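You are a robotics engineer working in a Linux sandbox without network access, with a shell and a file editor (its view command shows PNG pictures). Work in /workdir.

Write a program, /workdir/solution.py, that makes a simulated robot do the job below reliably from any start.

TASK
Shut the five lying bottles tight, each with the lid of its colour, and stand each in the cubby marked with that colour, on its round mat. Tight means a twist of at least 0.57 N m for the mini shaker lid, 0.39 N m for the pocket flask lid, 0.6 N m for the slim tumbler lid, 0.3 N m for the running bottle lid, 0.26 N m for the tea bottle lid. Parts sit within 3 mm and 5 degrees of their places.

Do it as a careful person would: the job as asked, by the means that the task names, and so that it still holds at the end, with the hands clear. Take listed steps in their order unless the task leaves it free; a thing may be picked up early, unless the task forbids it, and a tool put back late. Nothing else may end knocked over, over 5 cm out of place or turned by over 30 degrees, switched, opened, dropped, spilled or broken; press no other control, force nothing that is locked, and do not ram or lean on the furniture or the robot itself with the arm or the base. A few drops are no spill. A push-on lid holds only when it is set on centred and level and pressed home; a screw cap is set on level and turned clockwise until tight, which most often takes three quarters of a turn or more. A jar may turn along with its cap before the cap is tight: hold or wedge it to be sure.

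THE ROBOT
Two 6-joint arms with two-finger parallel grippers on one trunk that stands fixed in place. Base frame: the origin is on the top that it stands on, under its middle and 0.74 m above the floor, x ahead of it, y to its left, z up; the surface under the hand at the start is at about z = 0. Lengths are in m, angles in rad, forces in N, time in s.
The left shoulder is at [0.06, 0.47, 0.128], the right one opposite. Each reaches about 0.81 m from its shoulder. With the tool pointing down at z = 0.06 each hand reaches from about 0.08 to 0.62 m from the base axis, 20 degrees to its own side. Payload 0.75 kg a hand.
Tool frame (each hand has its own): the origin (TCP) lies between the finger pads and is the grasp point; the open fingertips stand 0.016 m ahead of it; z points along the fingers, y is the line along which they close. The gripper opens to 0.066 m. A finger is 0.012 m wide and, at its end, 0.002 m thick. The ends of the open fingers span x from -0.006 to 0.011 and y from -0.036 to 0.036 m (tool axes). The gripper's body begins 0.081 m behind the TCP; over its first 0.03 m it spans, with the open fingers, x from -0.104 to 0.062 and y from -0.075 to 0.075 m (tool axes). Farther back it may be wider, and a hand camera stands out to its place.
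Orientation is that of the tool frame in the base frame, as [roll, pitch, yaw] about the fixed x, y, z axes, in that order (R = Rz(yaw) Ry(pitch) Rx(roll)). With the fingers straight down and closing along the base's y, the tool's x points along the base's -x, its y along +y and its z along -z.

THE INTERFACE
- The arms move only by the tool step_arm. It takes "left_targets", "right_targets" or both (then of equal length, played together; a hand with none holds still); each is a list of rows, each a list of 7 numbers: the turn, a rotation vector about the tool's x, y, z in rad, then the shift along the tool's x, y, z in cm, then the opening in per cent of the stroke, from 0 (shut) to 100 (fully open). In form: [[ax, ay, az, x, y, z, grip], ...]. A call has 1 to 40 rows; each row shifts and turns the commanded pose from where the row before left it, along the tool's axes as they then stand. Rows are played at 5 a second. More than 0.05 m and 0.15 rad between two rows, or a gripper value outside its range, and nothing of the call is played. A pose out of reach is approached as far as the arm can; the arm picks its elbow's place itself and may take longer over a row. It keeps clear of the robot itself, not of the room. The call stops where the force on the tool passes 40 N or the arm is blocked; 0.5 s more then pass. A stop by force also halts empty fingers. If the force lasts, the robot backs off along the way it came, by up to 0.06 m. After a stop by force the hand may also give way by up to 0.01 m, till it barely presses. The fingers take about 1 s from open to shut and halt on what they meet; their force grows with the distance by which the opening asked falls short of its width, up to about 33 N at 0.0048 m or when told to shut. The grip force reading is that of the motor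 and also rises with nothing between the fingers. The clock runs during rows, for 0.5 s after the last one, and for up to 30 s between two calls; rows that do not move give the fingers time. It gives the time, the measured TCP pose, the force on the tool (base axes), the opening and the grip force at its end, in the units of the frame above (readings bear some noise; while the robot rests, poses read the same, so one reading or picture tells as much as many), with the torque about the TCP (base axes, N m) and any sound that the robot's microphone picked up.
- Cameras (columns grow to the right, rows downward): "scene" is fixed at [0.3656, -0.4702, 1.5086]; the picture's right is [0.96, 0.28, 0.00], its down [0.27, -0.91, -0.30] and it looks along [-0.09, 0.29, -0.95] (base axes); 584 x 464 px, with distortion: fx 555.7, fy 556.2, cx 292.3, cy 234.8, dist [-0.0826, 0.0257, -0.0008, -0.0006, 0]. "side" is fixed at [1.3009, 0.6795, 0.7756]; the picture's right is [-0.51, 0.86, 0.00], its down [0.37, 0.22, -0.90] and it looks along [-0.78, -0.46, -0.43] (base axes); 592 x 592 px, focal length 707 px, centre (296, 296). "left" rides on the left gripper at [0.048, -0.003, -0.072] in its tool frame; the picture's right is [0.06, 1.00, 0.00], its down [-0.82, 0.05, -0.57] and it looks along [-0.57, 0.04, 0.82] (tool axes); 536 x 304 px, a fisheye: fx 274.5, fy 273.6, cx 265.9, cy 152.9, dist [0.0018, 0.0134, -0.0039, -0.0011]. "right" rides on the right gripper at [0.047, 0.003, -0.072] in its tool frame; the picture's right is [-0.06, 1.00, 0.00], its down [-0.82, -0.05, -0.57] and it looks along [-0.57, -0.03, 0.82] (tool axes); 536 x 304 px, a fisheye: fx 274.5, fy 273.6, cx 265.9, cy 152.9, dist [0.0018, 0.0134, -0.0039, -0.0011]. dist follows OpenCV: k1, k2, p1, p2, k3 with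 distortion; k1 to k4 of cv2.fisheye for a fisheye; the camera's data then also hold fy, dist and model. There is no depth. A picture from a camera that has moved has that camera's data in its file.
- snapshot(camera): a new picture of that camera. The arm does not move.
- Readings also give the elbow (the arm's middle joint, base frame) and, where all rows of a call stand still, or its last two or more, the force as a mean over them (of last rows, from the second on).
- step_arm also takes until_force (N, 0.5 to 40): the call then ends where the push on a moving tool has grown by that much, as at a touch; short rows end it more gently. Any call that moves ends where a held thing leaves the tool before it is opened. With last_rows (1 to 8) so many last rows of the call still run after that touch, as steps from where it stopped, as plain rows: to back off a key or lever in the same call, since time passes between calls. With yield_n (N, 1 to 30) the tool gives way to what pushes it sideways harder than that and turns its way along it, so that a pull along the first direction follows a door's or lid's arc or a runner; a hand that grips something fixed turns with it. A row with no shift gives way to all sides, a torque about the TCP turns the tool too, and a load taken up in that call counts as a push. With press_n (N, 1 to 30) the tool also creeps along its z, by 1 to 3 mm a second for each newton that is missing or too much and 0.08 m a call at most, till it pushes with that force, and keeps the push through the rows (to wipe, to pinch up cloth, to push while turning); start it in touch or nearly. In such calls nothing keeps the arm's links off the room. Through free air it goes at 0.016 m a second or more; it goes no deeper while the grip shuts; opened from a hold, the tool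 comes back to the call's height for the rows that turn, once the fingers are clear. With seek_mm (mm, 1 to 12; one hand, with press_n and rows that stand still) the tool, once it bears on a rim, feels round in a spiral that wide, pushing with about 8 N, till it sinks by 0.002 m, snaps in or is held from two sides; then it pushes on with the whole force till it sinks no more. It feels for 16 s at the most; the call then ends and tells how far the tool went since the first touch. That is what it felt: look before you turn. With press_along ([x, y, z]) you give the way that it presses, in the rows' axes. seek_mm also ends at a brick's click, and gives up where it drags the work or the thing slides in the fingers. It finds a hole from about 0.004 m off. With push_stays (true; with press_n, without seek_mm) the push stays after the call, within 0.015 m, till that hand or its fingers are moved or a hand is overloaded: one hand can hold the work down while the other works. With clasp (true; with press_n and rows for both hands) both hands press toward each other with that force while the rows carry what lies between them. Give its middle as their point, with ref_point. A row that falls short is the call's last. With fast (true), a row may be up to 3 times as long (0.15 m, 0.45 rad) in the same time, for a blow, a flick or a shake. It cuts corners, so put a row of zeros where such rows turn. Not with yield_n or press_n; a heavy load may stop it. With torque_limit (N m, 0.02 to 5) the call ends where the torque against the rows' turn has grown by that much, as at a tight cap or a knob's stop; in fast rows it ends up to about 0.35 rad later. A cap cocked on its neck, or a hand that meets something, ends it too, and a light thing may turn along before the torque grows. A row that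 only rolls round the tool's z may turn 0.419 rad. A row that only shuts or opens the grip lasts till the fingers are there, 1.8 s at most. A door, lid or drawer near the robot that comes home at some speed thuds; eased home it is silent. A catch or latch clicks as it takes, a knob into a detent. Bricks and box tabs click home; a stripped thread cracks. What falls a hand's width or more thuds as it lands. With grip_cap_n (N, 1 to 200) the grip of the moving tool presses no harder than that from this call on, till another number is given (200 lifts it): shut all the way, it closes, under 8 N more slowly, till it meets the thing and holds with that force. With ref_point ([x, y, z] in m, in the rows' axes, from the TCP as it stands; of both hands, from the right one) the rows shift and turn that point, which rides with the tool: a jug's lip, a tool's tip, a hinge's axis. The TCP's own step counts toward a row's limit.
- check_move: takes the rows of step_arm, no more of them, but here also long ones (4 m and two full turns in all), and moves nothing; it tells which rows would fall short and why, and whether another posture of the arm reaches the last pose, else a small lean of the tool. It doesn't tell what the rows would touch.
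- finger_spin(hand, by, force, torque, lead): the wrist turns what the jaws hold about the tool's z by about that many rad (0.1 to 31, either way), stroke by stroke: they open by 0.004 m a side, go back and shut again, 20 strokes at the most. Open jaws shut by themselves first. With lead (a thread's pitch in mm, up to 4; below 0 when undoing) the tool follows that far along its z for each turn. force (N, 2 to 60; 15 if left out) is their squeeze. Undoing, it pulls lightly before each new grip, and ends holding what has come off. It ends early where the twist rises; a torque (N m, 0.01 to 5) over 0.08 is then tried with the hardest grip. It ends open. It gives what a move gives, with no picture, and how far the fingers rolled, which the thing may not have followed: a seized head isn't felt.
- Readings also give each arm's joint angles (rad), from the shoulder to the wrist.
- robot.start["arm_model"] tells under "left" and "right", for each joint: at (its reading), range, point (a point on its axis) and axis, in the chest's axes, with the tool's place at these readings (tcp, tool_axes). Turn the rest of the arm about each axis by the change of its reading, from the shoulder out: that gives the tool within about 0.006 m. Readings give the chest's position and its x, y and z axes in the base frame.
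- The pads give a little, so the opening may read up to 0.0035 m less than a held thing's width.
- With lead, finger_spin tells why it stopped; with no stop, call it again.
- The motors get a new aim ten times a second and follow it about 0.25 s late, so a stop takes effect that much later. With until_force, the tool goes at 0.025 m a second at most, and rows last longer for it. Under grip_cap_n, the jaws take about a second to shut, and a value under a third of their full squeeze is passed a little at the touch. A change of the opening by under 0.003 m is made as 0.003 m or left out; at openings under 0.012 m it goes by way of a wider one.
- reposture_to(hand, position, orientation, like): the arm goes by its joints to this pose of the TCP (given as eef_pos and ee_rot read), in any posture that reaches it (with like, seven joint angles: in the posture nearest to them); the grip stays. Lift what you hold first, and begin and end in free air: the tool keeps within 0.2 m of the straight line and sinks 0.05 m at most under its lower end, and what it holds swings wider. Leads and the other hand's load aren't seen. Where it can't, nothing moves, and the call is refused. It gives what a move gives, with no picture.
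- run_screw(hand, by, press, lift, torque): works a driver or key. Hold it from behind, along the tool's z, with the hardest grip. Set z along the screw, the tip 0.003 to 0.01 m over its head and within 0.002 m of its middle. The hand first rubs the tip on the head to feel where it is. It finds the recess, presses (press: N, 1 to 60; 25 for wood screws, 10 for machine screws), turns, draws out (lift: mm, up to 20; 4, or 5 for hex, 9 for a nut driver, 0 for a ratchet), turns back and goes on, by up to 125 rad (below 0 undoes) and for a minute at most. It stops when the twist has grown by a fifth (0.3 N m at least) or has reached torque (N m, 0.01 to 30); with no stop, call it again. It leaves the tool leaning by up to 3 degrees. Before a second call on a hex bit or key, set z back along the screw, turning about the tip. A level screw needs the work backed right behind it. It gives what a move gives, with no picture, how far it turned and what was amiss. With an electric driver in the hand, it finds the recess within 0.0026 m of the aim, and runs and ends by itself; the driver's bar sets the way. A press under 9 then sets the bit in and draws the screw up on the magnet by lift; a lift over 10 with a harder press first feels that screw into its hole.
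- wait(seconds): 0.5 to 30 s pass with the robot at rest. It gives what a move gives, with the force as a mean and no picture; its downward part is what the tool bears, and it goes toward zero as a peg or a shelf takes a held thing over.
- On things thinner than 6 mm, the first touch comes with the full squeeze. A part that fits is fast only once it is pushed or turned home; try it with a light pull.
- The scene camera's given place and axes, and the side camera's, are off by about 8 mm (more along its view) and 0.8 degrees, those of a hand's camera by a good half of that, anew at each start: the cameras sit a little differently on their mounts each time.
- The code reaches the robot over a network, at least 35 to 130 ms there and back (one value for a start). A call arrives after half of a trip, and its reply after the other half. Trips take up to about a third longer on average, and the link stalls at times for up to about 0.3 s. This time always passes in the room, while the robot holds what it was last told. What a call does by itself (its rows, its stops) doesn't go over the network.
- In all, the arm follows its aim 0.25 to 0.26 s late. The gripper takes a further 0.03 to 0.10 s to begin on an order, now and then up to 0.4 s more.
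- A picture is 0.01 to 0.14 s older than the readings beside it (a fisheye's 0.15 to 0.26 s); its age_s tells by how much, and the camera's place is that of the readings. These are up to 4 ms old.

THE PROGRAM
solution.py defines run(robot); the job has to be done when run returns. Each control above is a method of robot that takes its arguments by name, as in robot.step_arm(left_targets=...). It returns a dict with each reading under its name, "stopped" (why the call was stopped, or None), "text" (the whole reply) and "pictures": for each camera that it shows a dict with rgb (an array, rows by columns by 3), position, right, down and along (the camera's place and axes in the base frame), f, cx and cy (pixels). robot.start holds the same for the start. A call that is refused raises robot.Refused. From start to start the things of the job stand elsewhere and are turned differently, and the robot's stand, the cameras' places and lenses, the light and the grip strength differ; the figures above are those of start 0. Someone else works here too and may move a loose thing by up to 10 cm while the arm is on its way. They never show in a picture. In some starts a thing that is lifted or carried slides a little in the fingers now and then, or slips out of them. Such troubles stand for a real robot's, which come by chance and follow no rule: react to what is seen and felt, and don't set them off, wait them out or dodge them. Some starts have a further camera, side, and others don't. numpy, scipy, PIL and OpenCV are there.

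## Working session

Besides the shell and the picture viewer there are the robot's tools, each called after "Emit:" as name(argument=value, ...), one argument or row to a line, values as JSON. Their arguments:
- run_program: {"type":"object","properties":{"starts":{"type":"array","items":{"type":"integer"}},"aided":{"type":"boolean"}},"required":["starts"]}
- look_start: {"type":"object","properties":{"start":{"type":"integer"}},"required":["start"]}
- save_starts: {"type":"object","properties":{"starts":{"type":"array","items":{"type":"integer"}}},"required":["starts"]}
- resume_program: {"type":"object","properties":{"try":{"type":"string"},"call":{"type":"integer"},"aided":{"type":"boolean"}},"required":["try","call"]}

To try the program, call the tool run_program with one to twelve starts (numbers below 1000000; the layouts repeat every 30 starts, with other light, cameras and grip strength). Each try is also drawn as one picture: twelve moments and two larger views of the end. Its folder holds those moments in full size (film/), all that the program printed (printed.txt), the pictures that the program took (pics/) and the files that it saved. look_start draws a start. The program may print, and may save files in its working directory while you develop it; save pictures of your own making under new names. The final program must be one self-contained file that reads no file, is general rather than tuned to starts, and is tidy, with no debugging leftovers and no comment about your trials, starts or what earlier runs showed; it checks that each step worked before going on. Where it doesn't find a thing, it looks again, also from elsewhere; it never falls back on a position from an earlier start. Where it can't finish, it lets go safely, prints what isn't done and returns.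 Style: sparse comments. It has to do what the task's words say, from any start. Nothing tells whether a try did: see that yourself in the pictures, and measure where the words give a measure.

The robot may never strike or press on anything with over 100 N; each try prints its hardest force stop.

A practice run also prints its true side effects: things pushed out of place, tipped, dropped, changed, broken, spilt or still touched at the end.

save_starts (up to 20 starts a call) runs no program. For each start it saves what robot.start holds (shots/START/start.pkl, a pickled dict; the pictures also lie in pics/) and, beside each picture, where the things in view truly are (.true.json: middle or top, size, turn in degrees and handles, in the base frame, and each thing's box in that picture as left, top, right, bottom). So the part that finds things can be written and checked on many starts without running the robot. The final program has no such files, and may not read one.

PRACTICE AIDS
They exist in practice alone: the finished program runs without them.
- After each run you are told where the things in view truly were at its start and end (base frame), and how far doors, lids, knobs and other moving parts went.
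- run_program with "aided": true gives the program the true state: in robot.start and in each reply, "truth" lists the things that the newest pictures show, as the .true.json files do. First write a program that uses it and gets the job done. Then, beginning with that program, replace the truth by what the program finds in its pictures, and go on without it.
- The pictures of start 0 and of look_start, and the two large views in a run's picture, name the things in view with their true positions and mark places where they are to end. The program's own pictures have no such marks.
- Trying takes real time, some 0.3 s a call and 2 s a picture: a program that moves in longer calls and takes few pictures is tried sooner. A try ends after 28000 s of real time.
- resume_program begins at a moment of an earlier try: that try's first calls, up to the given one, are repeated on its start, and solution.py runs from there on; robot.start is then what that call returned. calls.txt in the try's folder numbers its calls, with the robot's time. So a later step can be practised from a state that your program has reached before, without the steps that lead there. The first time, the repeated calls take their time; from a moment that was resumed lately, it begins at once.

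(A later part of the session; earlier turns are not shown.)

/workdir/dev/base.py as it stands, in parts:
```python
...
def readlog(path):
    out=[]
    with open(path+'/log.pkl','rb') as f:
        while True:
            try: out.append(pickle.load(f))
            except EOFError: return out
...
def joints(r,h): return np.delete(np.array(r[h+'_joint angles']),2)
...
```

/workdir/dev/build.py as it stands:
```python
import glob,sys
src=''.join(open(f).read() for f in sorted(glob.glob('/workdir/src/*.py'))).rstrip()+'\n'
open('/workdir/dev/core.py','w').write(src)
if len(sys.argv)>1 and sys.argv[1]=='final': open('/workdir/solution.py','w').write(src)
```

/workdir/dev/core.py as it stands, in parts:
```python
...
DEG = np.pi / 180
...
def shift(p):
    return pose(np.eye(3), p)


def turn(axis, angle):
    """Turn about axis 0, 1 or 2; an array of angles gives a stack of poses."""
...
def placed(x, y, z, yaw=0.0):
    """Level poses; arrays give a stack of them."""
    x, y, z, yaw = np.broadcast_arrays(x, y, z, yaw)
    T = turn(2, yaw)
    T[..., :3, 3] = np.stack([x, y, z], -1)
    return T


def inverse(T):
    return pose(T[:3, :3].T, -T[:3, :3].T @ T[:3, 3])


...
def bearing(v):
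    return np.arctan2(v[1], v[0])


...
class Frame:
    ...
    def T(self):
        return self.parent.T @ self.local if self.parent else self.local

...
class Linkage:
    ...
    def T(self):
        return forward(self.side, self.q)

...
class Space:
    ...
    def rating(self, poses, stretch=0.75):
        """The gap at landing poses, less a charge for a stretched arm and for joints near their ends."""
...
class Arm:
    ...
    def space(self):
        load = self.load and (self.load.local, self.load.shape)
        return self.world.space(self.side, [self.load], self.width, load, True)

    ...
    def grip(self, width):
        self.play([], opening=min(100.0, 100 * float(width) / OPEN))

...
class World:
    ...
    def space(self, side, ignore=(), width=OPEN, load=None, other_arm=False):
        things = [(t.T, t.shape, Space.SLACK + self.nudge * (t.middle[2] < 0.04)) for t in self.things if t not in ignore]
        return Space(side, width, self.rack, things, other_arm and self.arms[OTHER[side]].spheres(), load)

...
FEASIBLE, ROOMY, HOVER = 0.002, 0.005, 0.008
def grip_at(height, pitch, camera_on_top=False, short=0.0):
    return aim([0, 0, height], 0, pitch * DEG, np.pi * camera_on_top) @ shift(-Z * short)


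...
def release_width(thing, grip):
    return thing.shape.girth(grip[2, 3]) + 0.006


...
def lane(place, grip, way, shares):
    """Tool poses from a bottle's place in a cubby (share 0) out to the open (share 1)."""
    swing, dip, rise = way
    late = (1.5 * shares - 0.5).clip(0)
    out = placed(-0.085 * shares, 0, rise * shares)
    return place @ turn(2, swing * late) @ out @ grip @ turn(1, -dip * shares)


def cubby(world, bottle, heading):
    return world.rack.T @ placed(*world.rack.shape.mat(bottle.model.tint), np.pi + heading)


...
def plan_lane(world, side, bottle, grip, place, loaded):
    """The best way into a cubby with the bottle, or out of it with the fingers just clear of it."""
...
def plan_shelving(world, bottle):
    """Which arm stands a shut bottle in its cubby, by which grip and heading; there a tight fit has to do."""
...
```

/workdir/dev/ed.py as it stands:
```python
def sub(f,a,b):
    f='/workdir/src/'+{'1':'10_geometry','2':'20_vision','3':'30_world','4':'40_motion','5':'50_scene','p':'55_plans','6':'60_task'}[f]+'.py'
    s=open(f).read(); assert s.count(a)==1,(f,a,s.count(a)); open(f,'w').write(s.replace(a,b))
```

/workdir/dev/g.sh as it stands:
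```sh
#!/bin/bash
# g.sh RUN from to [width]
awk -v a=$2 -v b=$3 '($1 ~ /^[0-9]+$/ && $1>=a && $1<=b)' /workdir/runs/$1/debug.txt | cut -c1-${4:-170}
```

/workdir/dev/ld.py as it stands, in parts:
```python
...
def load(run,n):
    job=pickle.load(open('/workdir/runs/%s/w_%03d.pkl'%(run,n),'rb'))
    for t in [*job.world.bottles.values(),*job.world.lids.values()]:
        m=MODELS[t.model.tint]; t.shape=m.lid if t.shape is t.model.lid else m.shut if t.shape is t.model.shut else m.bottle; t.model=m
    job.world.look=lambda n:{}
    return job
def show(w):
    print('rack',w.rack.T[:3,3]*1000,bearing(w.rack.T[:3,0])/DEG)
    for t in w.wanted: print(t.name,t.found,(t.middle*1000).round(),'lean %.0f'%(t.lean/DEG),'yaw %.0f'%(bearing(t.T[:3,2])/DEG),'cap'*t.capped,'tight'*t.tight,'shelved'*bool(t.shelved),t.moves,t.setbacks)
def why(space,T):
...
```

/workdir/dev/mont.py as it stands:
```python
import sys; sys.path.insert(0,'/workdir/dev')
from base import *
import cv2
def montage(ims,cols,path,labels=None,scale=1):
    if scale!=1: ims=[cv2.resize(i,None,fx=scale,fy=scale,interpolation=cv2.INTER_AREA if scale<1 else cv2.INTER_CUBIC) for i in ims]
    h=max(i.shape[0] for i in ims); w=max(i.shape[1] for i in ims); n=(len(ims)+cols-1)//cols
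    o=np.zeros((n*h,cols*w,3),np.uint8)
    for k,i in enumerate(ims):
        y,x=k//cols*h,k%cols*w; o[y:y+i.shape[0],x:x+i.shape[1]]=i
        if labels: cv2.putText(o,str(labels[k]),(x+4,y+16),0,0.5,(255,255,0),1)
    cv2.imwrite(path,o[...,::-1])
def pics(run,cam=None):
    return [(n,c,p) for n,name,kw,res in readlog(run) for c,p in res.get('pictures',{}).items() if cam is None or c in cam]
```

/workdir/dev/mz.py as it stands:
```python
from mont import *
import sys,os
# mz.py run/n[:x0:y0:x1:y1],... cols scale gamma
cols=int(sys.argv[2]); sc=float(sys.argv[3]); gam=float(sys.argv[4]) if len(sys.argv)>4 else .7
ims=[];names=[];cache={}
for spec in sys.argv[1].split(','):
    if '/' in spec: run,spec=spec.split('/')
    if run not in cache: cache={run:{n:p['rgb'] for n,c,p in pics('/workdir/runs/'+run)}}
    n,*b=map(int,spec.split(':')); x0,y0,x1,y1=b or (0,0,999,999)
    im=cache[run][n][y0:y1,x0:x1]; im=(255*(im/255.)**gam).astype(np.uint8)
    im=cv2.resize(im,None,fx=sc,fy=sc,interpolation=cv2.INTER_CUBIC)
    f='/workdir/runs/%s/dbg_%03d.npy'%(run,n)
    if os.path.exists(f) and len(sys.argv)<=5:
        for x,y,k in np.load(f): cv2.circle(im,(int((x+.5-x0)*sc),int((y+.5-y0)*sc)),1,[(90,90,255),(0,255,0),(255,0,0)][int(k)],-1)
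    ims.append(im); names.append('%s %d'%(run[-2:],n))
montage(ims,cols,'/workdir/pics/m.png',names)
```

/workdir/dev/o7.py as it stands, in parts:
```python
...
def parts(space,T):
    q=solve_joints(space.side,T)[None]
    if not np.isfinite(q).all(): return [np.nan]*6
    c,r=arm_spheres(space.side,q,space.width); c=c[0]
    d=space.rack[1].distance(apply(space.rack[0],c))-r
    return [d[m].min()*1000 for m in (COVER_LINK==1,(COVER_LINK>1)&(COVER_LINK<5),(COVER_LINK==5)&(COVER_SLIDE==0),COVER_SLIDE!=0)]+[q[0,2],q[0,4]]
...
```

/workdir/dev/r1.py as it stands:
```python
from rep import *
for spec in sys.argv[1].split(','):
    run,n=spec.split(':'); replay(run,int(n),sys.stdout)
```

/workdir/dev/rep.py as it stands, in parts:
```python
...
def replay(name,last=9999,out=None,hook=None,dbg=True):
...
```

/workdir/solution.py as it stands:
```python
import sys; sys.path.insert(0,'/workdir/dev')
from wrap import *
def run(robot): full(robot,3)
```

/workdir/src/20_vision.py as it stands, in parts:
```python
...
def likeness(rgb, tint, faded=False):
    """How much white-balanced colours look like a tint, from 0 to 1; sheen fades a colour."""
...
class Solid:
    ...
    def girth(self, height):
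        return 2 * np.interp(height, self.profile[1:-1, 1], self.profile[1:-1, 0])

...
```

View /workdir/pics/m.png

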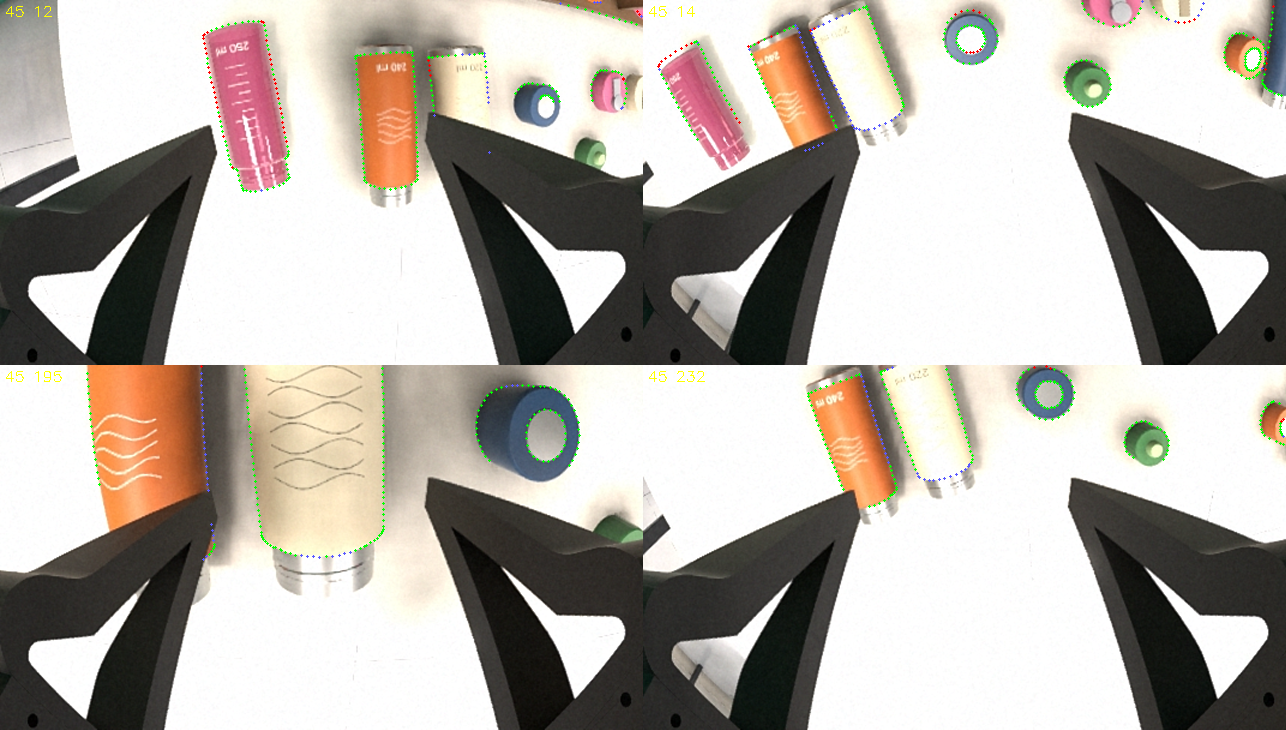

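```bash
cd /workdir/dev; python3 - <<'E'
from ed import sub
sub('2','''        self.image = np.minimum(self.rgb / self.white, 255 / self.white.max()).astype(np.float32)''','''        self.glare = 255 / self.white.max()
        self.image = np.minimum(self.rgb / self.white, self.glare).astype(np.float32)''')
sub('3','''        wrong = np.maximum(telling * likeness(inner, 'grey'), likeness(outer, parts[-1][2]) * (len(parts) == 1))
''','''        tint = parts[-1][2]
        if tint == 'cream':
            telling = telling * (inner.max(-1) < 0.98 * view.glare)  # overexposed, it looks like the table
        wrong = np.maximum(telling * likeness(inner, 'grey'), likeness(outer, tint) * (len(parts) == 1))
''')
E
python3 build.py; OMP_NUM_THREADS=1 python3 r1.py 030_start40045:240 | grep right | cut -c1-150 | awk '/cr:/' | sed -n '1,4p;12,20p'; cat > f1.py <<'E'
from base import *
import sys
np.set_printoptions(precision=3,suppress=True,linewidth=200)
run,side,a,b=sys.argv[1:5]
for n,k,kw,r in readlog('/workdir/runs/'+run):
    if int(a)<=n<=int(b) and k=='step_arm' and side+'_targets' in kw:
        print(n,len(kw[side+'_targets']),np.array(r[side+'_eef_pos'])*1000,'F',r[side+'_contact_force'],'w %.1f'%(r[side+'_width']*1000),'q',joints(r,side),'el',np.array(r[side+'_elbow'])*1000,(r['stopped'] or '')[:30],r.get('sound') or '')
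E
python3 f1.py 030_start38018 left 240 272
```

```text
12 look right rack:16/0 pi:50/2 cr:14/1 or:75/0 piL:13/3 blL:9/0
14 look right pi:41/0 bl:18/2 cr:29/0 or:25/0 piL:15/0 blL:50/4 grL:28/0 orL:49/0
16 look right rack:165/12 bl:25/2 cr:65/0 gr:30/2 or:22/0 blL:56/0
195 look right cr:79/0 or:24/0 blL:59/0
230 look right cr:11/0 or:35/0 blL:25/0
232 look right cr:44/0 or:46/1 blL:50/2 grL:22/0 orL:23/2
234 look right rack:162/8 bl:34/2 cr:51/0 gr:24/1 or:43/0 crL:14/2 orL:28/0
240 3 [294.5  47.9 194.8] F [-5.1, 6.0, -2.1] w 49.1 q [0.73  0.621 1.08  0.962 1.826 1.276] el [225.9 321.1 337.2]  
241 6 [282.9  32.8 189.3] F [-11.0, 11.3, -2.6] w 49.1 q [0.773 0.716 0.951 0.984 1.908 1.279] el [232.7 301.  315. ]  
243 8 [254.8  10.4 178.5] F [-13.7, 15.0, -3.4] w 49.1 q [0.862 0.904 0.665 1.042 2.077 1.319] el [237.1 263.  267. ]  
245 3 [254.   11.1 175.3] F [12.4, -15.4, -0.5] w 49.1 q [0.864 0.902 0.682 1.04  2.073 1.314] el [237.1 263.  267. ]  
246 7 [221.4   5.7 163.3] F [13.6, -16.0, -1.2] w 49.1 q [0.913 0.85  0.853 1.047 2.009 1.229] el [222.  261.  281.1]  
248 4 [220.    5.8 156.9] F [-1.5, 1.3, 4.6] w 49.1 q [0.913 0.852 0.878 1.047 1.997 1.201] el [221.9 260.  281. ]  
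249 4 [220.    5.8 160.8] F [-2.5, 1.8, -5.6] w 49.1 q [0.913 0.852 0.864 1.054 2.009 1.218] el [221.9 260.  281. ]  
250 3 [220.2   5.7 164.1] F [6.6, -8.4, -4.2] w 49.1 q [0.913 0.845 0.864 1.054 2.005 1.22 ] el [222.  261.1 282. ]  
252 3 [220.6   5.7 163.7] F [-2.7, 2.7, 0.1] w 49.1 q [0.911 0.846 0.864 1.056 2.005 1.225] el [222.  261.1 282. ]  
253 3 [222.7   6.3 162.4] F [-12.0, 13.1, -2.5] w 49.1 q [0.909 0.857 0.846 1.052 2.018 1.23 ] el [222.9 259.9 278.9]  
254 4 [223.    6.7 156.7] F [1.0, -1.5, 4.0] w 49.1 q [0.909 0.867 0.848 1.047 2.018 1.22 ] el [223.9 258.9 277. ]  
255 2 [224.1   3.6 156.6] F [11.3, -18.0, 5.1] w 55.4 q [0.906 0.867 0.853 1.059 2.002 1.222] el [225. 260. 277.]  
256 10 [271.5  25.8 160.6] F [10.6, -12.9, -0.1] w 57.3 q [0.826 0.792 0.873 0.906 1.95  1.232] el [232.9 281.9 296. ]  
258 3 [271.6  25.  161.3] F [9.3, -9.8, -1.2] w 57.3 q [0.824 0.782 0.887 0.904 1.932 1.232] el [231.9 284.  299. ]  
259 3 [271.5  24.7 161.8] F [-1.8, 4.6, -2.3] w 57.3 q [0.826 0.782 0.887 0.906 1.932 1.232] el [231.9 284.  299. ]  
260 3 [270.3  23.3 162.1] F [-7.2, 9.0, -2.5] w 57.3 q [0.827 0.782 0.885 0.908 1.93  1.232] el [232.1 283.  298.9]  
261 3 [271.   22.6 165.6] F [-10.9, 12.7, -1.9] w 57.3 q [0.827 0.782 0.871 0.909 1.934 1.232] el [232.1 283.  298.9]  
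262 6 [252.9  10.9 165. ] F [-11.8, 14.6, -2.4] w 57.3 q [0.874 0.899 0.695 0.979 2.058 1.257] el [234.  261.1 268. ]  
264 3 [253.2  11.6 164.7] F [8.9, -10.6, 0.3] w 57.3 q [0.874 0.899 0.695 0.976 2.061 1.255] el [234.  261.7 268.2]  
265 3 [252.5  12.1 162.7] F [8.2, -11.3, 0.6] w 57.3 q [0.874 0.897 0.707 0.976 2.058 1.251] el [234.1 261.9 269. ]  
266 7 [242.7  10.3 157.6] F [19.9, -18.8, 0.9] w 54.6 q [0.867 0.853 0.864 1.042 1.986 1.215] el [230.9 268.1 281.1]  
268 5 [242.9   8.8 158. ] F [1.9, -5.0, -0.5] w 55.8 q [0.867 0.852 0.864 1.049 1.979 1.208] el [231.9 268.1 281. ] stopped in row 4 (left hand):  
270 5 [251.6  12.9 178.6] F [-13.0, 12.9, -1.7] w 56.9 q [0.853 0.862 0.773 1.07  2.039 1.269] el [235. 269. 278.]  
271 26 [261.  549.3 293.7] F [5.9, 1.7, 4.2] w 56.9 q [-0.349 -0.421  1.766 -0.03   1.84  -0.36 ] el [ -4.  446.8 426. ]  
272 2 [260.2 549.  291.5] F [5.3, -0.1, 5.2] w 65.9 q [-0.349 -0.421  1.775 -0.03   1.836 -0.361] el [ -4.  446.8 426. ]  
```

```bash
cd /workdir/dev; cat > /tmp/a.py <<'E'
from ld import *
for n in (104,224):
    job=load('030_start38018',n); w=job.world; show(w) if n==104 else 0
    b=w.bottles['orange']; sc,(b,side,grip,h)=plan_shelving(w,b)
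    print(n,sc,side,'grip',grip[:3,3]*1000,'pitch',np.arcsin(-grip[2,2])/DEG,'h',h/DEG)
    sp=w.space(side,[b],release_width(b,grip))
    for hh in (-12,-9,-6,0,6,9,12):
        print(hh,why(sp,cubby(w,b,hh*DEG)@grip))
    for loaded in (False,True):
        r,way=plan_lane(w,side,b,grip,shift(Z*HOVER*loaded)@cubby(w,b,h),loaded); print(r,way)
        for s in (0,.125,.25,.35,.5,.75,1): print('   ',s,why(sp,lane(shift(Z*HOVER*loaded)@cubby(w,b,h),grip,way,np.array([s]))[0]))
E
OMP_NUM_THREADS=1 PYTHONPATH=. python3 /tmp/a.py
```

```text
Traceback (most recent call last):
  File "/tmp/a.py", line 1, in <module>
    from ld import *
  File "/workdir/dev/ld.py", line 2, in <module>
    import core
  File "/workdir/dev/core.py", line 5, in <module>
    import cv2
ModuleNotFoundError: No module named 'cv2'
```

```bash
cd /workdir/dev; cp /tmp/a.py a1.py; OMP_NUM_THREADS=1 python3 a1.py
```

```text
rack [220.62   0.43   0.  ] -0.5608669508773534
mini shaker True [ 328. -472.   28.] lean 90 yaw 3    0 0
pocket flask True [380. 300.  24.] lean 90 yaw -4    0 0
slim tumbler True [ 429. -199.   27.] lean 90 yaw -5    0 0
running bottle True [352. 455.  26.] lean 90 yaw 10    0 0
tea bottle True [381.  38.  81.] lean 0 yaw 0 cap tight  0 0
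mini shaker lid True [326. -15.  12.] lean 0 yaw 0    0 0
pocket flask lid True [ 339. -106.   16.] lean 0 yaw 0    0 0
slim tumbler lid True [458. 132.  13.] lean 0 yaw 0    0 0
running bottle lid True [467.  16.  17.] lean 0 yaw 0    0 0
104 0.0037393031497653436 right grip [ -5.54   0.   146.65] pitch 22.499999999999996 h -7.499999999999999
-12 up 18.3 fore 21.6 hand 9.8 fing -3.9 q3 0.97 q5 1.90
-9 up 9.7 fore 13.6 hand 10.4 fing -1.5 q3 0.89 q5 1.96
-6 up 0.4 fore 5.0 hand 10.8 fing 0.6 q3 0.80 q5 2.02
0 up -29.6 fore -18.6 hand 11.1 fing 4.6 q3 0.58 q5 2.14
6 up nan fore nan hand nan fing nan q3 nan q5 nan
9 up nan fore nan hand nan fing nan q3 nan q5 nan
12 up nan fore nan hand nan fing nan q3 nan q5 nan
-0.0011073360770774143 [-0.35  0.28  0.03]
    0 up 5.1 fore 9.4 hand 10.6 fing -0.4 q3 0.84 q5 1.99
    0.125 up 2.7 fore 10.2 hand 19.2 fing -0.2 q3 0.78 q5 2.01
    0.25 up -1.1 fore 8.7 hand 28.2 fing 2.4 q3 0.71 q5 2.04
    0.35 up -3.8 fore 7.5 hand 35.4 fing 5.5 q3 0.66 q5 2.05
    0.5 up 13.3 fore 25.4 hand 45.1 fing 6.6 q3 0.75 q5 1.98
    0.75 up 37.5 fore 53.8 hand 57.6 fing 10.1 q3 0.91 q5 1.87
    1 up 60.2 fore 77.6 hand 60.3 fing 16.9 q3 1.06 q5 1.77
-0.0007240766562399692 [-0.35  0.28  0.03]
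    0 up 6.2 fore 12.6 hand 12.4 fing -0.4 q3 0.83 q5 2.00
    0.125 up 3.5 fore 12.9 hand 21.9 fing -0.2 q3 0.76 q5 2.02
    0.25 up -0.7 fore 10.1 hand 31.3 fing 2.4 q3 0.68 q5 2.05
    0.35 up -3.9 fore 8.4 hand 38.7 fing 5.5 q3 0.63 q5 2.06
    0.5 up 13.4 fore 26.6 hand 48.8 fing 6.6 q3 0.73 q5 2.00
    0.75 up 37.8 fore 55.5 hand 58.6 fing 10.1 q3 0.88 q5 1.89
    1 up 60.7 fore 80.1 hand 62.6 fing 16.9 q3 1.04 q5 1.78
224 0.002538311214946993 left grip [ -5.54   0.   146.65] pitch 22.499999999999996 h 9.0
-12 up nan fore nan hand nan fing nan q3 nan q5 nan
-9 up nan fore nan hand nan fing nan q3 nan q5 nan
-6 up nan fore nan hand nan fing nan q3 nan q5 nan
0 up -36.4 fore -24.6 hand 11.1 fing 4.6 q3 0.53 q5 2.17
6 up -2.4 fore 1.3 hand 10.8 fing 0.6 q3 0.77 q5 2.04
9 up 7.3 fore 10.6 hand 10.4 fing -1.5 q3 0.86 q5 1.98
12 up 16.2 fore 19.0 hand 9.8 fing -3.9 q3 0.94 q5 1.92
-0.0015066457684212121 [0.35 0.28 0.01]
    0 up 7.3 fore 10.6 hand 10.4 fing -1.5 q3 0.86 q5 1.98
    0.125 up 4.4 fore 10.1 hand 18.5 fing -1.5 q3 0.80 q5 2.00
    0.25 up 1.0 fore 9.8 hand 26.8 fing 0.6 q3 0.74 q5 2.02
    0.35 up -0.9 fore 9.1 hand 33.2 fing 4.0 q3 0.70 q5 2.03
    0.5 up 14.2 fore 25.9 hand 41.6 fing 4.8 q3 0.80 q5 1.96
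    0.75 up 38.0 fore 49.8 hand 53.4 fing 8.5 q3 0.96 q5 1.84
    1 up 60.8 fore 72.1 hand 54.9 fing 15.2 q3 1.12 q5 1.72
-0.002205276942626788 [0.35 0.14 0.03]
    0 up 8.5 fore 13.9 hand 12.2 fing -1.5 q3 0.84 q5 1.99
    0.125 up 4.4 fore 12.0 hand 22.5 fing -1.3 q3 0.78 q5 2.02
    0.25 up -1.0 fore 9.1 hand 32.8 fing 1.2 q3 0.70 q5 2.05
    0.35 up -5.2 fore 6.2 hand 40.8 fing 4.6 q3 0.65 q5 2.06
    0.5 up 11.5 fore 22.5 hand 51.7 fing 6.1 q3 0.75 q5 2.00
    0.75 up 35.2 fore 49.1 hand 60.2 fing 8.4 q3 0.91 q5 1.90
    1 up 58.7 fore 70.9 hand 63.7 fing 14.8 q3 1.07 q5 1.80
```

```bash
cd /workdir/dev; cat > a2.py <<'E'
from rep import *
from ld import why
for n in (120,165):
    job,_=replay('030_start38018',n,dbg=False); w=job.world; b=w.bottles['orange']; grip=inverse(b.local)
    print(n,w.rack.T[:3,3]*1000,bearing(w.rack.T[:3,0])/DEG,'grip',grip[:3,3]*1000,'pitch',np.arcsin(-grip[2,2])/DEG,'yaw',bearing(grip[:3,2])/DEG,'piL',w.lids['pink'].middle*1000)
    for h in (-7.5,-9,-10.5):
        place=shift(Z*HOVER)@cubby(w,b,h*DEG); r,way=plan_lane(w,'right',b,grip,place,True); print(h,r,way)
        sp=w.space('right',[b],b.shape.girth(grip[2,3]))
        if h==-7.5:
          for s in (0,.125,.25,.375,.5,.75,1): print('   ',s,why(sp,lane(place,grip,way,np.array([s]))[0]))
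        f=w.lids['pink'].found; w.lids['pink'].found=False; print('  without lid',plan_lane(w,'right',b,grip,place,True)); w.lids['pink'].found=f
E
OMP_NUM_THREADS=1 python3 a2.py
```

```text
120 [221.37   1.02   0.  ] -0.5112407633051392 grip [ -5.78   0.12 146.16] pitch 22.5473306609727 yaw 0.25120269791068717 piL [323.92 -14.19  11.65]
-7.5 -0.004763607276178472 [-0.35  0.28  0.03]
    0 up 4.8 fore 10.5 hand 12.5 fing 2.9 q3 0.81 q5 2.01
    0.125 up 1.8 fore 10.6 hand 21.9 fing 3.1 q3 0.74 q5 2.03
    0.25 up -4.4 fore 6.9 hand 31.4 fing 4.0 q3 0.66 q5 2.06
    0.375 up -4.8 fore 7.9 hand 40.5 fing 7.5 q3 0.62 q5 2.06
    0.5 up 11.5 fore 23.5 hand 48.9 fing 9.3 q3 0.70 q5 2.01
    0.75 up 36.2 fore 53.0 hand 59.0 fing 12.9 q3 0.86 q5 1.90
    1 up 59.7 fore 78.4 hand 63.0 fing 18.4 q3 1.02 q5 1.79
  without lid (np.float64(-0.004763607276178472), array([-0.35,  0.28,  0.03]))
-9 0.00044846006273746575 [-0.35  0.14  0.03]
  without lid (np.float64(0.00011674403310968362), array([-0.35,  0.14,  0.01]))
-10.5 0.0006883510429945569 [-0.35  0.    0.03]
  without lid (np.float64(0.0006883510429945743), array([-0.35,  0.  ,  0.01]))
165 [221.07   0.8    0.  ] -0.5559062576340349 grip [ -5.23   0.05 153.07] pitch 22.194981428790836 yaw -0.024022264062486153 piL [326.42 -15.98  11.65]
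-7.5 -0.0024131248709460262 [-0.35  0.28  0.03]
    0 up 6.6 fore 14.0 hand 15.4 fing -1.6 q3 0.81 q5 2.01
    0.125 up 3.5 fore 13.9 hand 25.1 fing -2.1 q3 0.74 q5 2.03
    0.25 up -1.9 fore 9.8 hand 34.6 fing -0.5 q3 0.65 q5 2.06
    0.375 up -2.4 fore 10.7 hand 43.9 fing 2.9 q3 0.62 q5 2.07
    0.5 up 12.9 fore 26.2 hand 52.3 fing 5.5 q3 0.70 q5 2.01
    0.75 up 37.6 fore 55.5 hand 59.9 fing 12.7 q3 0.86 q5 1.90
    1 up 60.8 fore 81.3 hand 64.8 fing 17.9 q3 1.01 q5 1.80
  without lid (np.float64(-0.0024131248709460262), array([-0.35,  0.28,  0.03]))
-9 -0.004799999999999936 [-0.35  0.    0.01]
  without lid (np.float64(-0.001640499772391002), array([-0.35,  0.  ,  0.01]))
-10.5 -0.004799999999999936 [-0.35  0.    0.01]
  without lid (np.float64(-0.00040271381157444466), array([-0.35,  0.  ,  0.01]))
```

```bash
cd /workdir/dev; cat > a3.py <<'E'
from ld import *
job=load('030_start38018',104); w=job.world; b=w.bottles['orange']
def mk(s0,p):
    def lane(place, grip, way, shares):
        swing, dip, rise = way
        late = ((shares-s0)/(1-s0)).clip(0)**p
        out = placed(-0.085 * shares, 0, rise * shares)
        return place @ turn(2, swing * late) @ out @ grip @ turn(1, -dip * shares)
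    return lane
for k in w.lids: w.lids[k].found=False
for s0,p in ((1/3,1),(.25,1),(.125,1),(0,2),(0,1.5)):
    core.lane=mk(s0,p)
    for short in (.006,.009,.012):
        best=[]
        for pitch in (15,17.5,20,22.5,25):
          for share in (.25,.4,.6):
            grip=grip_at(b.model.seat + share * b.model.skirt + 0.004 * (pitch > 20), pitch, True, short)
            sp=w.space('right',[b],release_width(b,grip),(inverse(grip),b.shape))
            H=np.arange(-12,0,.75)*DEG; land=sp.rating(placed(0,0,np.array([[0],[HOVER]]))@cubby(w,b,H)@grip).min(0)
            for k in np.argsort(-land)[:3]:
                if land[k]>-.003: best.append((min(land[k],plan_lane(w,'right',b,grip,cubby(w,b,H[k]),False)[0],plan_lane(w,'right',b,grip,shift(Z*HOVER)@cubby(w,b,H[k]),True)[0])*1000,land[k]*1000,pitch,share,H[k]/DEG))
        print('%.2f'%s0,p,short,np.array(sorted(best)[-2:]).ravel(),flush=True)
E
OMP_NUM_THREADS=1 python3 a3.py
```

```text
0.33 1 0.006 [-0.9   0.21 25.    0.25 -6.75 -0.86 -0.4  22.5   0.4  -7.5 ]
0.33 1 0.009 [-1.62 -1.16 20.    0.25 -9.   -0.48 -0.48 25.    0.25 -7.5 ]
0.33 1 0.012 [-1.84 -0.85 22.5   0.4  -8.25 -1.6  -1.6  20.    0.6  -9.  ]
0.25 1 0.006 [-1.11 -0.4  22.5   0.25 -7.5  -0.9   0.21 25.    0.25 -6.75]
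0.25 1 0.009 [-1.92 -1.9  17.5   0.25 -9.75 -1.62 -1.16 20.    0.25 -9.  ]
0.25 1 0.012 [-1.84 -0.85 22.5   0.4  -8.25 -1.6  -1.6  20.    0.6  -9.  ]
0.12 1 0.006 [-0.4   0.07 22.5   0.25 -6.75  0.21  0.21 25.    0.25 -6.75]
0.12 1 0.009 [-0.36 -0.27 22.5   0.4  -7.5  -0.22  0.05 25.    0.25 -6.75]
0.12 1 0.012 [-0.4  -0.4  22.5   0.25 -7.5  -0.13 -0.13 25.    0.25 -7.5 ]
0.00 2 0.006 [-0.45 -0.4  22.5   0.25 -7.5   0.07  0.07 22.5   0.25 -6.75]
0.00 2 0.009 [-0.54 -0.29 20.    0.6  -7.5  -0.11  0.05 25.    0.25 -6.75]
0.00 2 0.012 [-0.85 -0.85 22.5   0.25 -8.25 -0.4  -0.4  22.5   0.25 -7.5 ]
0.00 1.5 0.006 [ 0.09  0.35 22.5   0.25 -6.    0.24  0.75 25.    0.25 -6.  ]
0.00 1.5 0.009 [-0.48  0.23 22.5   0.4  -6.75 -0.34  0.65 25.    0.25 -6.  ]
0.00 1.5 0.012 [-0.21  0.07 22.5   0.25 -6.75 -0.15  0.63 25.    0.25 -6.  ]
```

```bash
cd /workdir/dev; python3 - <<'E'
from ed import sub
sub('p','''    late = (1.5 * shares - 0.5).clip(0)
    out = placed(-0.085 * shares, 0, rise * shares)
    return place @ turn(2, swing * late) @ out @ grip @ turn(1, -dip * shares)''','''    out = placed(-0.085 * shares, 0, rise * shares)
    return place @ turn(2, swing * shares ** 1.5) @ out @ grip @ turn(1, -dip * shares)''')
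sub('p','''    space.berth, shares = 0.008, np.linspace(0.125, 1, 8)''','''    space.berth, shares = 0.008, np.linspace(0, 1, 9)''')
sub('p','''def plan_shelving(world, bottle):''','''def cubby_room(world, side, bottle, grip, heading):
    """How much room there is to carry a bottle into its cubby at this heading, and to come out without it."""
    return min(plan_lane(world, side, bottle, grip, shift(Z * height) @ cubby(world, bottle, heading), loaded)[0]
               for height, loaded in ((0, False), (HOVER, True)))


def plan_shelving(world, bottle):''')
sub('p','''    finals, headings = [], np.arange(-12, 13, 1.5) * DEG''','''    finals, headings = [], np.arange(-12, 13, 1) * DEG''')
sub('p','''        for height, loaded in ((0, False), (HOVER, True)):
            if score > max(best[0], 0):
                place = shift(Z * height) @ cubby(world, bottle, heading)
                score = min(score, plan_lane(world, side, bottle, grip, place, loaded)[0] + ROOMY)
        best = max(best, (score, (bottle, side, grip, heading)), key=lambda plan: plan[0])
    return best''','''        if score > max(best[0], 0):
            score = min(score, cubby_room(world, side, bottle, grip, heading) + ROOMY)
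        best = max(best, (score, (bottle, side, grip, heading)), key=lambda plan: plan[0])
    return best''')
E
sh g.sh 030_start36006 105 165 170 | grep -v glide
```

```text
108   roll 0.11 of 0.30 {'torque_limit': 0.6839999999999999} STOP tw -0.00 hw 50.8 turned 9.1 
109   roll 0.04 of 0.07 {}  tw 0.72 hw 50.8 turned 9.1 
111 > release right
114 look right d0.9 piS:54/2 
114 > next_step
115 look scene d1.8 piS:8/0 bl:24/0 cr:28/4 gr:36/1 or:27/0 blL:27/0 crL:13/3 grL:27/0 
115 STEP shelve piS l 224.7 
116 > pick left piS
118 look left d0.6 rack:25/0 piS:124/3 cr:23/1 or:32/3 blL:30/2 crL:16/0 grL:23/0 
120 look left d1.2 rack:18/0 piS:124/3 cr:23/0 or:34/1 blL:30/0 crL:12/0 grL:21/0 
124 look left d0.5 rack:28/1 piS:98/7 cr:34/0 or:38/1 grL:9/0 
124 > close_on left piS
127 look left d0.5 rack:17/2 piS*:83/16 cr:15/0 or:46/0 
127 > carry_in left
128   event None stopped in row 5 (left hand): the held thing left the tool; the commanded pose is now the measured one
128 Setback: the left arm was stopped: stopped in row 5 (left hand): the held thing left the tool; the commanded pose is now the measured one
128 Traceback (most recent call last):
128 > let_go
128 > free_hand right
129 > free_hand left
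130 > release left
134 > survey
135 look scene d5.3 piS:21/0 bl:38/3 cr:36/0 gr:47/1 or:38/1 blL:49/4 crL:22/3 grL:26/0 orL:47/6 
137 look left d0.3 piS:11/2 bl:53/3 gr:60/0 crL:28/2 orL:52/0 
139 look left d0.4 piS:14/0 bl:42/0 gr:55/0 orL:12/0 
141 look left d1.1 rack:152/1 piS:37/7 bl:80/0 cr:32/0 gr:10/0 or:28/0 blL:22/0 crL:30/1 grL:29/0 orL:51/2 
144 look right d0.6 cr:30/0 or:39/0 blL:50/0 grL:12/0 
146 look right d0.5 piS:10/0 cr:12/0 or:32/0 
148 look right d0.7 rack:145/0 piS:43/6 bl:21/3 cr:61/1 gr:30/0 or:72/0 blL:29/0 grL:29/0 
149 > next_step
150 look scene d3.3 piS:19/0 bl:38/3 cr:34/0 gr:47/1 or:40/0 blL:48/5 crL:24/3 grL:26/0 orL:48/5 
150 STEP shelve piS l 297.1 
150 > pick left piS
152 look left d0.6 rack:40/1 piS:114/3 cr:53/2 or:39/1 blL:28/0 crL:24/0 
154 look left d0.5 rack:35/0 piS:126/3 cr:44/1 or:34/3 blL:9/0 crL:15/0 
157 look left d0.2 rack:25/1 piS:94/9 cr:30/0 or:38/0 
157 > close_on left piS
165 look left d0.4 rack:24/0 piS*:85/8 cr:17/0 or:41/2 
165 > carry_in left
```

```bash
cd /workdir/dev; sh g.sh 030_start39009 565 640 150 | grep -v glide; echo; sh g.sh 030_start41039 690 745 150 | grep -v glide; grep -c ' slip ' ../runs/030*/debug.txt; grep ' slip \| event ' ../runs/030*/debug.txt | cut -c9-150
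```

```text
565 > release left
568 look left d0.7 pi:46/8 blS:109/7 
568 > next_step
569 look scene d0.2 pi:46/2 blS:10/0 
569 STEP shelve blS r 999.4 
570 > pick right blS
572 look right d1.0 rack:69/0 blS:148/4 
574 look right d0.2 rack:65/0 blS:146/4 
577 look right d0.7 rack:42/0 blS:151/0 
577 > close_on right blS
584 look right d0.4 rack:26/0 blS*:137/1 
584 > carry_in right
586   slip blS [20.2  8.5]
586 look right d0.3 rack:27/0 blS*:72/7 
586 Setback: the pocket flask has slipped in the fingers
586 Traceback (most recent call last):
586 > let_go
586 > free_hand left
587 > free_hand right
589 > put_aside right
589 > stand right
592   slip blS [1.4 1. ]
592 look right d0.0 blS*:111/0 
592 > lower right
597 > release right
600 look right d0.4 blS:128/0 
601 > survey
602 look scene d1.9 pi:50/3 blS:71/0 piL:25/0 
604 look left d0.3 rack:17/0 
606 look left d0.1 piL:28/0 
608 look left d1.1 rack:158/2 pi:28/2 blS:15/0 
611 look right d0.5 pi:70/2 blS:32/1 
613 look right d0.6 pi:43/2 blS:18/0 piL:26/0 
615 look right d0.3 rack:136/6 pi:24/0 
616 > next_step
617 look scene d1.6 pi:49/4 blS:71/0 piL:24/0 
617 STEP shelve blS r 1096.0 
617 > pick right blS
619 look right d0.2 blS:148/2 
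621 look right d0.1 blS:135/0 
624 look right d0.2 blS:153/0 
624 > close_on right blS
629 look right d0.0 blS*:146/0 
629 > carry_in right
632 look right d1.0 rack:38/0 blS*:154/0 
635 look right d0.3 blS*:156/2 
638 look right d0.7 blS*:138/0 
640 > seat right

691 > release left
694 look left d0.6 grS:80/13 
694 > next_step
695 look scene d0.0  
695 STEP shelve grS r 1230.8 
696 > pick right grS
698 look right d0.9 rack:39/0 grS:85/7 
700 look right d0.7 rack:39/0 grS:89/5 
703 look right d0.4 rack:40/0 grS:104/0 
703 > close_on right grS
708 look right d0.2 rack:23/0 grS*:78/8 
708 > carry_in right
710   slip grS [21.8  4.2]
710 look right d0.4 rack:21/0 grS*:67/1 
710 Setback: the running bottle has slipped in the fingers
710 Traceback (most recent call last):
710 > let_go
710 > free_hand left
711 > free_hand right
713 > put_aside right
713 > stand right
715 look right d0.0 grS*:72/0 
715 > lower right
719 > release right
722 look right d0.7 grS:74/1 
723 > survey
724 look scene d0.7 grS:31/0 
726 look left d0.1  
728 look left d0.0  
730 look left d0.4 rack:137/1 
733 look right d0.3 grS:11/0 
735 look right d0.1 grS:19/4 
737 look right d0.6 rack:149/1 
738 > next_step
739 look scene d0.7 grS:31/0 
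739 STEP shelve grS r 1319.6 
739 > pick right grS
741 look right d0.3 grS:101/6 
743 look right d0.5 grS:102/7 
../runs/030_start30000/debug.txt:2
../runs/030_start31021/debug.txt:3
../runs/030_start32012/debug.txt:0
../runs/030_start33003/debug.txt:2
../runs/030_start34024/debug.txt:5
../runs/030_start35015/debug.txt:2
../runs/030_start36006/debug.txt:3
../runs/030_start37027/debug.txt:3
../runs/030_start38018/debug.txt:1
../runs/030_start39009/debug.txt:3
../runs/030_start40045/debug.txt:0
../runs/030_start41039/debug.txt:4
030_start30000/debug.txt:577   slip gr [4.1 0.8]
030_start30000/debug.txt:691   slip grS [1.  1.3]
030_start31021/debug.txt:324   slip bl [2.7 0.3]
030_start31021/debug.txt:690   slip gr [3.4 0.2]
030_start31021/debug.txt:801   slip grS [0.2 0.6]
030_start33003/debug.txt:127   slip grS [0.3 0.5]
030_start33003/debug.txt:163   slip grS [2.2 0.9]
030_start34024/debug.txt:191   event None stopped in row 2 (right hand): it sank and bears again, or is held from two sides; the commanded pos
030_start34024/debug.txt:332   event None stopped in row 2 (left hand): it sank and bears again, or is held from two sides; the commanded pose
030_start34024/debug.txt:448   slip pi [1.5 2.1]
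030_start34024/debug.txt:712   slip grS [0.6 1.5]
030_start34024/debug.txt:759   slip grS [1.1 1.3]
030_start34024/debug.txt:801   slip grS [0.8 0.1]
030_start34024/debug.txt:830   slip grS [1.5 2.1]
030_start35015/debug.txt:489   slip grS [2.8 1. ]
030_start35015/debug.txt:555   slip blL [3.4 3. ]
030_start36006/debug.txt:128   event None stopped in row 5 (left hand): the held thing left the tool; the commanded pose is now the measured o
030_start36006/debug.txt:497   slip bl [0.9 0.9]
030_start36006/debug.txt:650   slip gr [3.  0.7]
030_start36006/debug.txt:718   slip grS [0.7 1.2]
030_start37027/debug.txt:327   slip crL [2.6 0.3]
030_start37027/debug.txt:603   slip pi [3.2 0.4]
030_start37027/debug.txt:673   slip piS [0.4 0.8]
030_start38018/debug.txt:215   slip orS [2.5 0.7]
030_start38018/debug.txt:268   event None stopped in row 4 (left hand): the force on the tool passed its limit at 40 N (the readings are from 
030_start39009/debug.txt:398   event None stopped in row 2 (right hand): it sank and bears again, or is held from two sides; the commanded pos
030_start39009/debug.txt:534   slip blL [6. 1.]
030_start39009/debug.txt:586   slip blS [20.2  8.5]
030_start39009/debug.txt:592   slip blS [1.4 1. ]
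030_start41039/debug.txt:179   slip cr [5.5 2.4]
030_start41039/debug.txt:193   slip crL [2.3 0.6]
030_start41039/debug.txt:606   slip grL [2.2 1.2]
030_start41039/debug.txt:710   slip grS [21.8  4.2]
```

```bash
cd /workdir/dev; python3 build.py; python3 f1.py 030_start36006 left 122 134; OMP_NUM_THREADS=1 python3 mz.py 030_start36006/124,127,135,152 2 1.1 0.8; python3 f1.py 030_start39009 right 577 590; python3 f1.py 030_start41039 right 703 712
```

```text
122 3 [386.3  71.9 139.9] F [-1.7, 0.9, -4.9] w 66.0 q [0.494 0.618 1.52  1.414 1.47  1.042] el [256.2 365.  338.2]  
123 9 [364.9  33.7 134.4] F [-8.4, 7.2, 2.6] w 66.0 q [0.585 0.628 1.517 1.457 1.388 1.042] el [247.  346.1 336.2]  
125 2 [364.9  33.5 134.5] F [-1.9, 0.8, -0.4] w 55.5 q [0.586 0.628 1.515 1.459 1.388 1.042] el [247.  346.1 336.2]  
126 5 [365.5  33.1 155. ] F [-0.1, -1.1, -7.2] w 55.5 q [0.586 0.592 1.501 1.449 1.389 1.094] el [241.  350.1 344. ]  
128 12 [310.2  71.9 168.5] F [-2.6, 2.1, -2.1] w 0.0 q [0.588 0.529 1.557 1.306 1.623 1.035] el [229.1 357.  356.9] stopped in row 5 (left hand):  
130 2 [310.2  71.8 168.8] F [0.4, -1.5, -2.1] w 0.0 q [0.588 0.529 1.555 1.306 1.623 1.035] el [229.1 357.  356.9]  
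131 2 [310.2  71.8 168.9] F [0.8, -0.5, -2.1] w 0.0 q [0.588 0.529 1.555 1.306 1.623 1.035] el [229.1 357.  356.9]  
132 4 [313.4  75.9 179. ] F [-0.4, -1.0, -5.8] w 0.0 q [0.576 0.513 1.548 1.304 1.637 1.052] el [227.1 360.9 359.9]  
133 24 [276.9 552.7 296.6] F [6.1, 1.1, 4.8] w 0.0 q [-0.372 -0.414  1.751  0.009  1.773 -0.339] el [ -2.  445.9 427. ]  
134 2 [276.1 554.  296.1] F [3.6, 0.4, 4.2] w 65.7 q [-0.379 -0.414  1.752  0.01   1.773 -0.346] el [ -1.1 446.  427.2]  
578 3 [320.4 -31.9 144.4] F [-8.1, -6.2, 0.9] w 65.8 q [0.665 0.672 1.29  1.18  1.607 1.091] el [ 244.1 -326.1  326. ]  
579 3 [320.6 -32.  142.3] F [-8.7, -5.5, 0.2] w 65.8 q [0.665 0.677 1.285 1.178 1.611 1.096] el [ 245.  -324.9  324.2]  
580 3 [321.3 -31.8 142.3] F [-8.8, -6.7, -0.1] w 65.8 q [0.663 0.679 1.283 1.178 1.609 1.1  ] el [ 245.2 -326.2  323.9]  
581 3 [322.4 -31.4 143.9] F [-3.3, -1.4, -2.0] w 65.8 q [0.663 0.679 1.274 1.173 1.613 1.098] el [ 245.2 -326.2  323.9]  
582 2 [322.6 -31.5 144.8] F [-4.8, -4.4, 0.4] w 46.4 q [0.663 0.679 1.271 1.173 1.613 1.096] el [ 245.2 -326.2  323.9]  
583 5 [324.2 -31.1 165. ] F [-1.0, 0.7, -7.8] w 46.4 q [0.663 0.656 1.234 1.169 1.635 1.154] el [ 241.9 -328.1  329.1]  
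585 11 [ 293.9 -243.7  181.9] F [10.6, 4.7, -3.2] w 47.0 q [0.38  0.408 1.614 0.791 2.089 0.707] el [ 221.1 -405.9  380.1]  
588 2 [ 293.6 -244.2  182.6] F [6.2, 2.5, -2.6] w 47.0 q [0.379 0.407 1.616 0.791 2.093 0.703] el [ 221.1 -405.9  380.1]  
589 5 [ 303.7 -248.1  199.3] F [-9.3, -3.0, -3.6] w 47.0 q [0.363 0.408 1.553 0.806 2.145 0.738] el [ 222.1 -408.   380. ]  
590 23 [ 369.6 -435.3  204. ] F [7.4, 4.1, 0.0] w 47.0 q [ 0.414 -0.106  1.857 -0.482  1.538 -0.012] el [  85.1 -459.   433. ]  
704 3 [330.1 -21.1 133.5] F [2.7, 1.8, -3.0] w 66.0 q [0.668 0.55  1.536 1.297 1.297 1.073] el [ 223.  -342.1  353. ]  
705 3 [330.  -20.8 136.7] F [1.9, 2.9, -5.2] w 66.0 q [0.668 0.543 1.536 1.297 1.297 1.073] el [ 222.  -342.1  354.1]  
706 2 [330.6 -21.  136.4] F [6.9, 3.3, -0.3] w 42.2 q [0.668 0.541 1.536 1.293 1.293 1.073] el [ 221.  -342.8  353.8]  
707 5 [330.1 -21.6 158.1] F [-0.3, -0.2, -6.5] w 42.2 q [0.668 0.504 1.515 1.274 1.307 1.136] el [ 214.9 -347.9  362. ]  
709 11 [ 288.5 -155.   171.1] F [-7.4, -3.4, -0.1] w 42.4 q [0.559 0.511 1.456 0.915 1.969 0.894] el [ 228.1 -365.2  361. ]  
712 2 [ 288.9 -155.3  171.2] F [-4.7, -2.4, -3.5] w 42.2 q [0.559 0.511 1.454 0.913 1.97  0.894] el [ 229.1 -364.9  361. ]  
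```

View /workdir/pics/m.png

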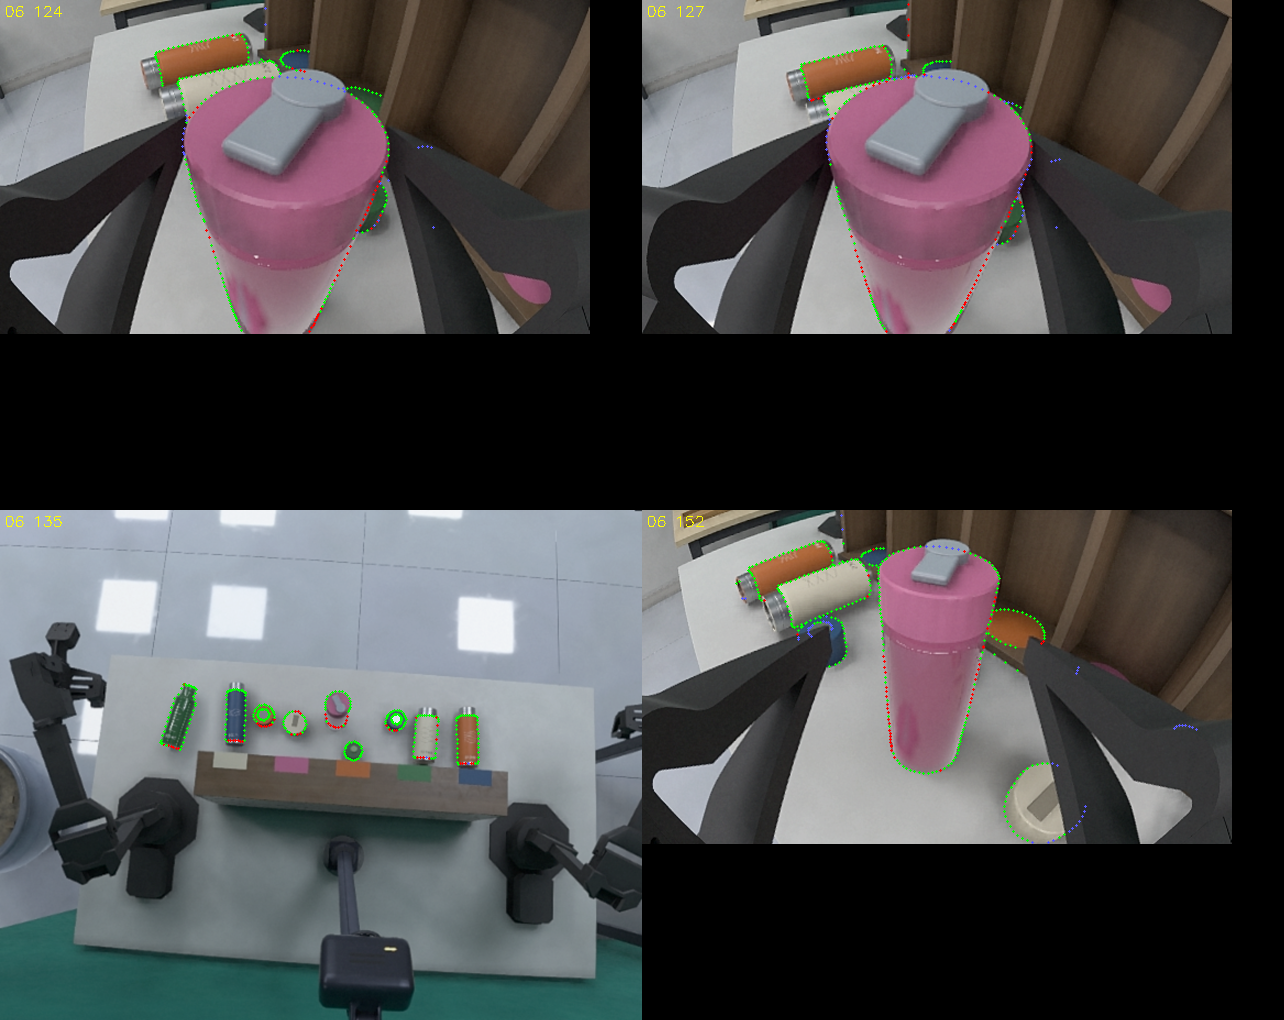

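```bash
cd /workdir/dev; cat > pk.py <<'E'
import glob,re,sys
for d in sorted(sum((glob.glob('/workdir/runs/'+p) for p in sys.argv[1].split(',')),[])):
    cur=None; out=[]
    for l in open(d+'/debug.txt'):
        w=l.split()
        if len(w)<3 or not w[0].isdigit(): continue
        if w[1:3]==['>','pick']: cur=[w[0],w[4],0]
        elif cur and w[1]=='look': cur[2]+=1
        elif cur and (w[2]=='close_on' or w[1]=='Setback:'):
            if cur[2]!=3: out.append(cur)
            cur=None
    print(d[14:],out)
E
python3 pk.py '028*,029*,030*'
```

```text
028_start10022 []
028_start1015 []
028_start1017 []
028_start1019 []
028_start2021 []
028_start3015 []
028_start4014 []
028_start5023 []
028_start6017 []
028_start7010 []
028_start8006 []
028_start9028 []
029_start11005 []
029_start12027 []
029_start13019 []
029_start14023 []
029_start15020 []
029_start16022 []
029_start17013 []
029_start18005 [['447', 'blL', 2]]
029_start19009 []
029_start20001 []
029_start21010 []
029_start22016 []
030_start30000 []
030_start31021 []
030_start32012 []
030_start33003 []
030_start34024 []
030_start35015 []
030_start36006 []
030_start37027 []
030_start38018 []
030_start39009 []
030_start40045 [['193', 'cr', 11], ['493', 'cr', 11], ['724', 'cr', 11], ['783', 'cr', 11], ['842', 'cr', 11]]
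030_start41039 []
```

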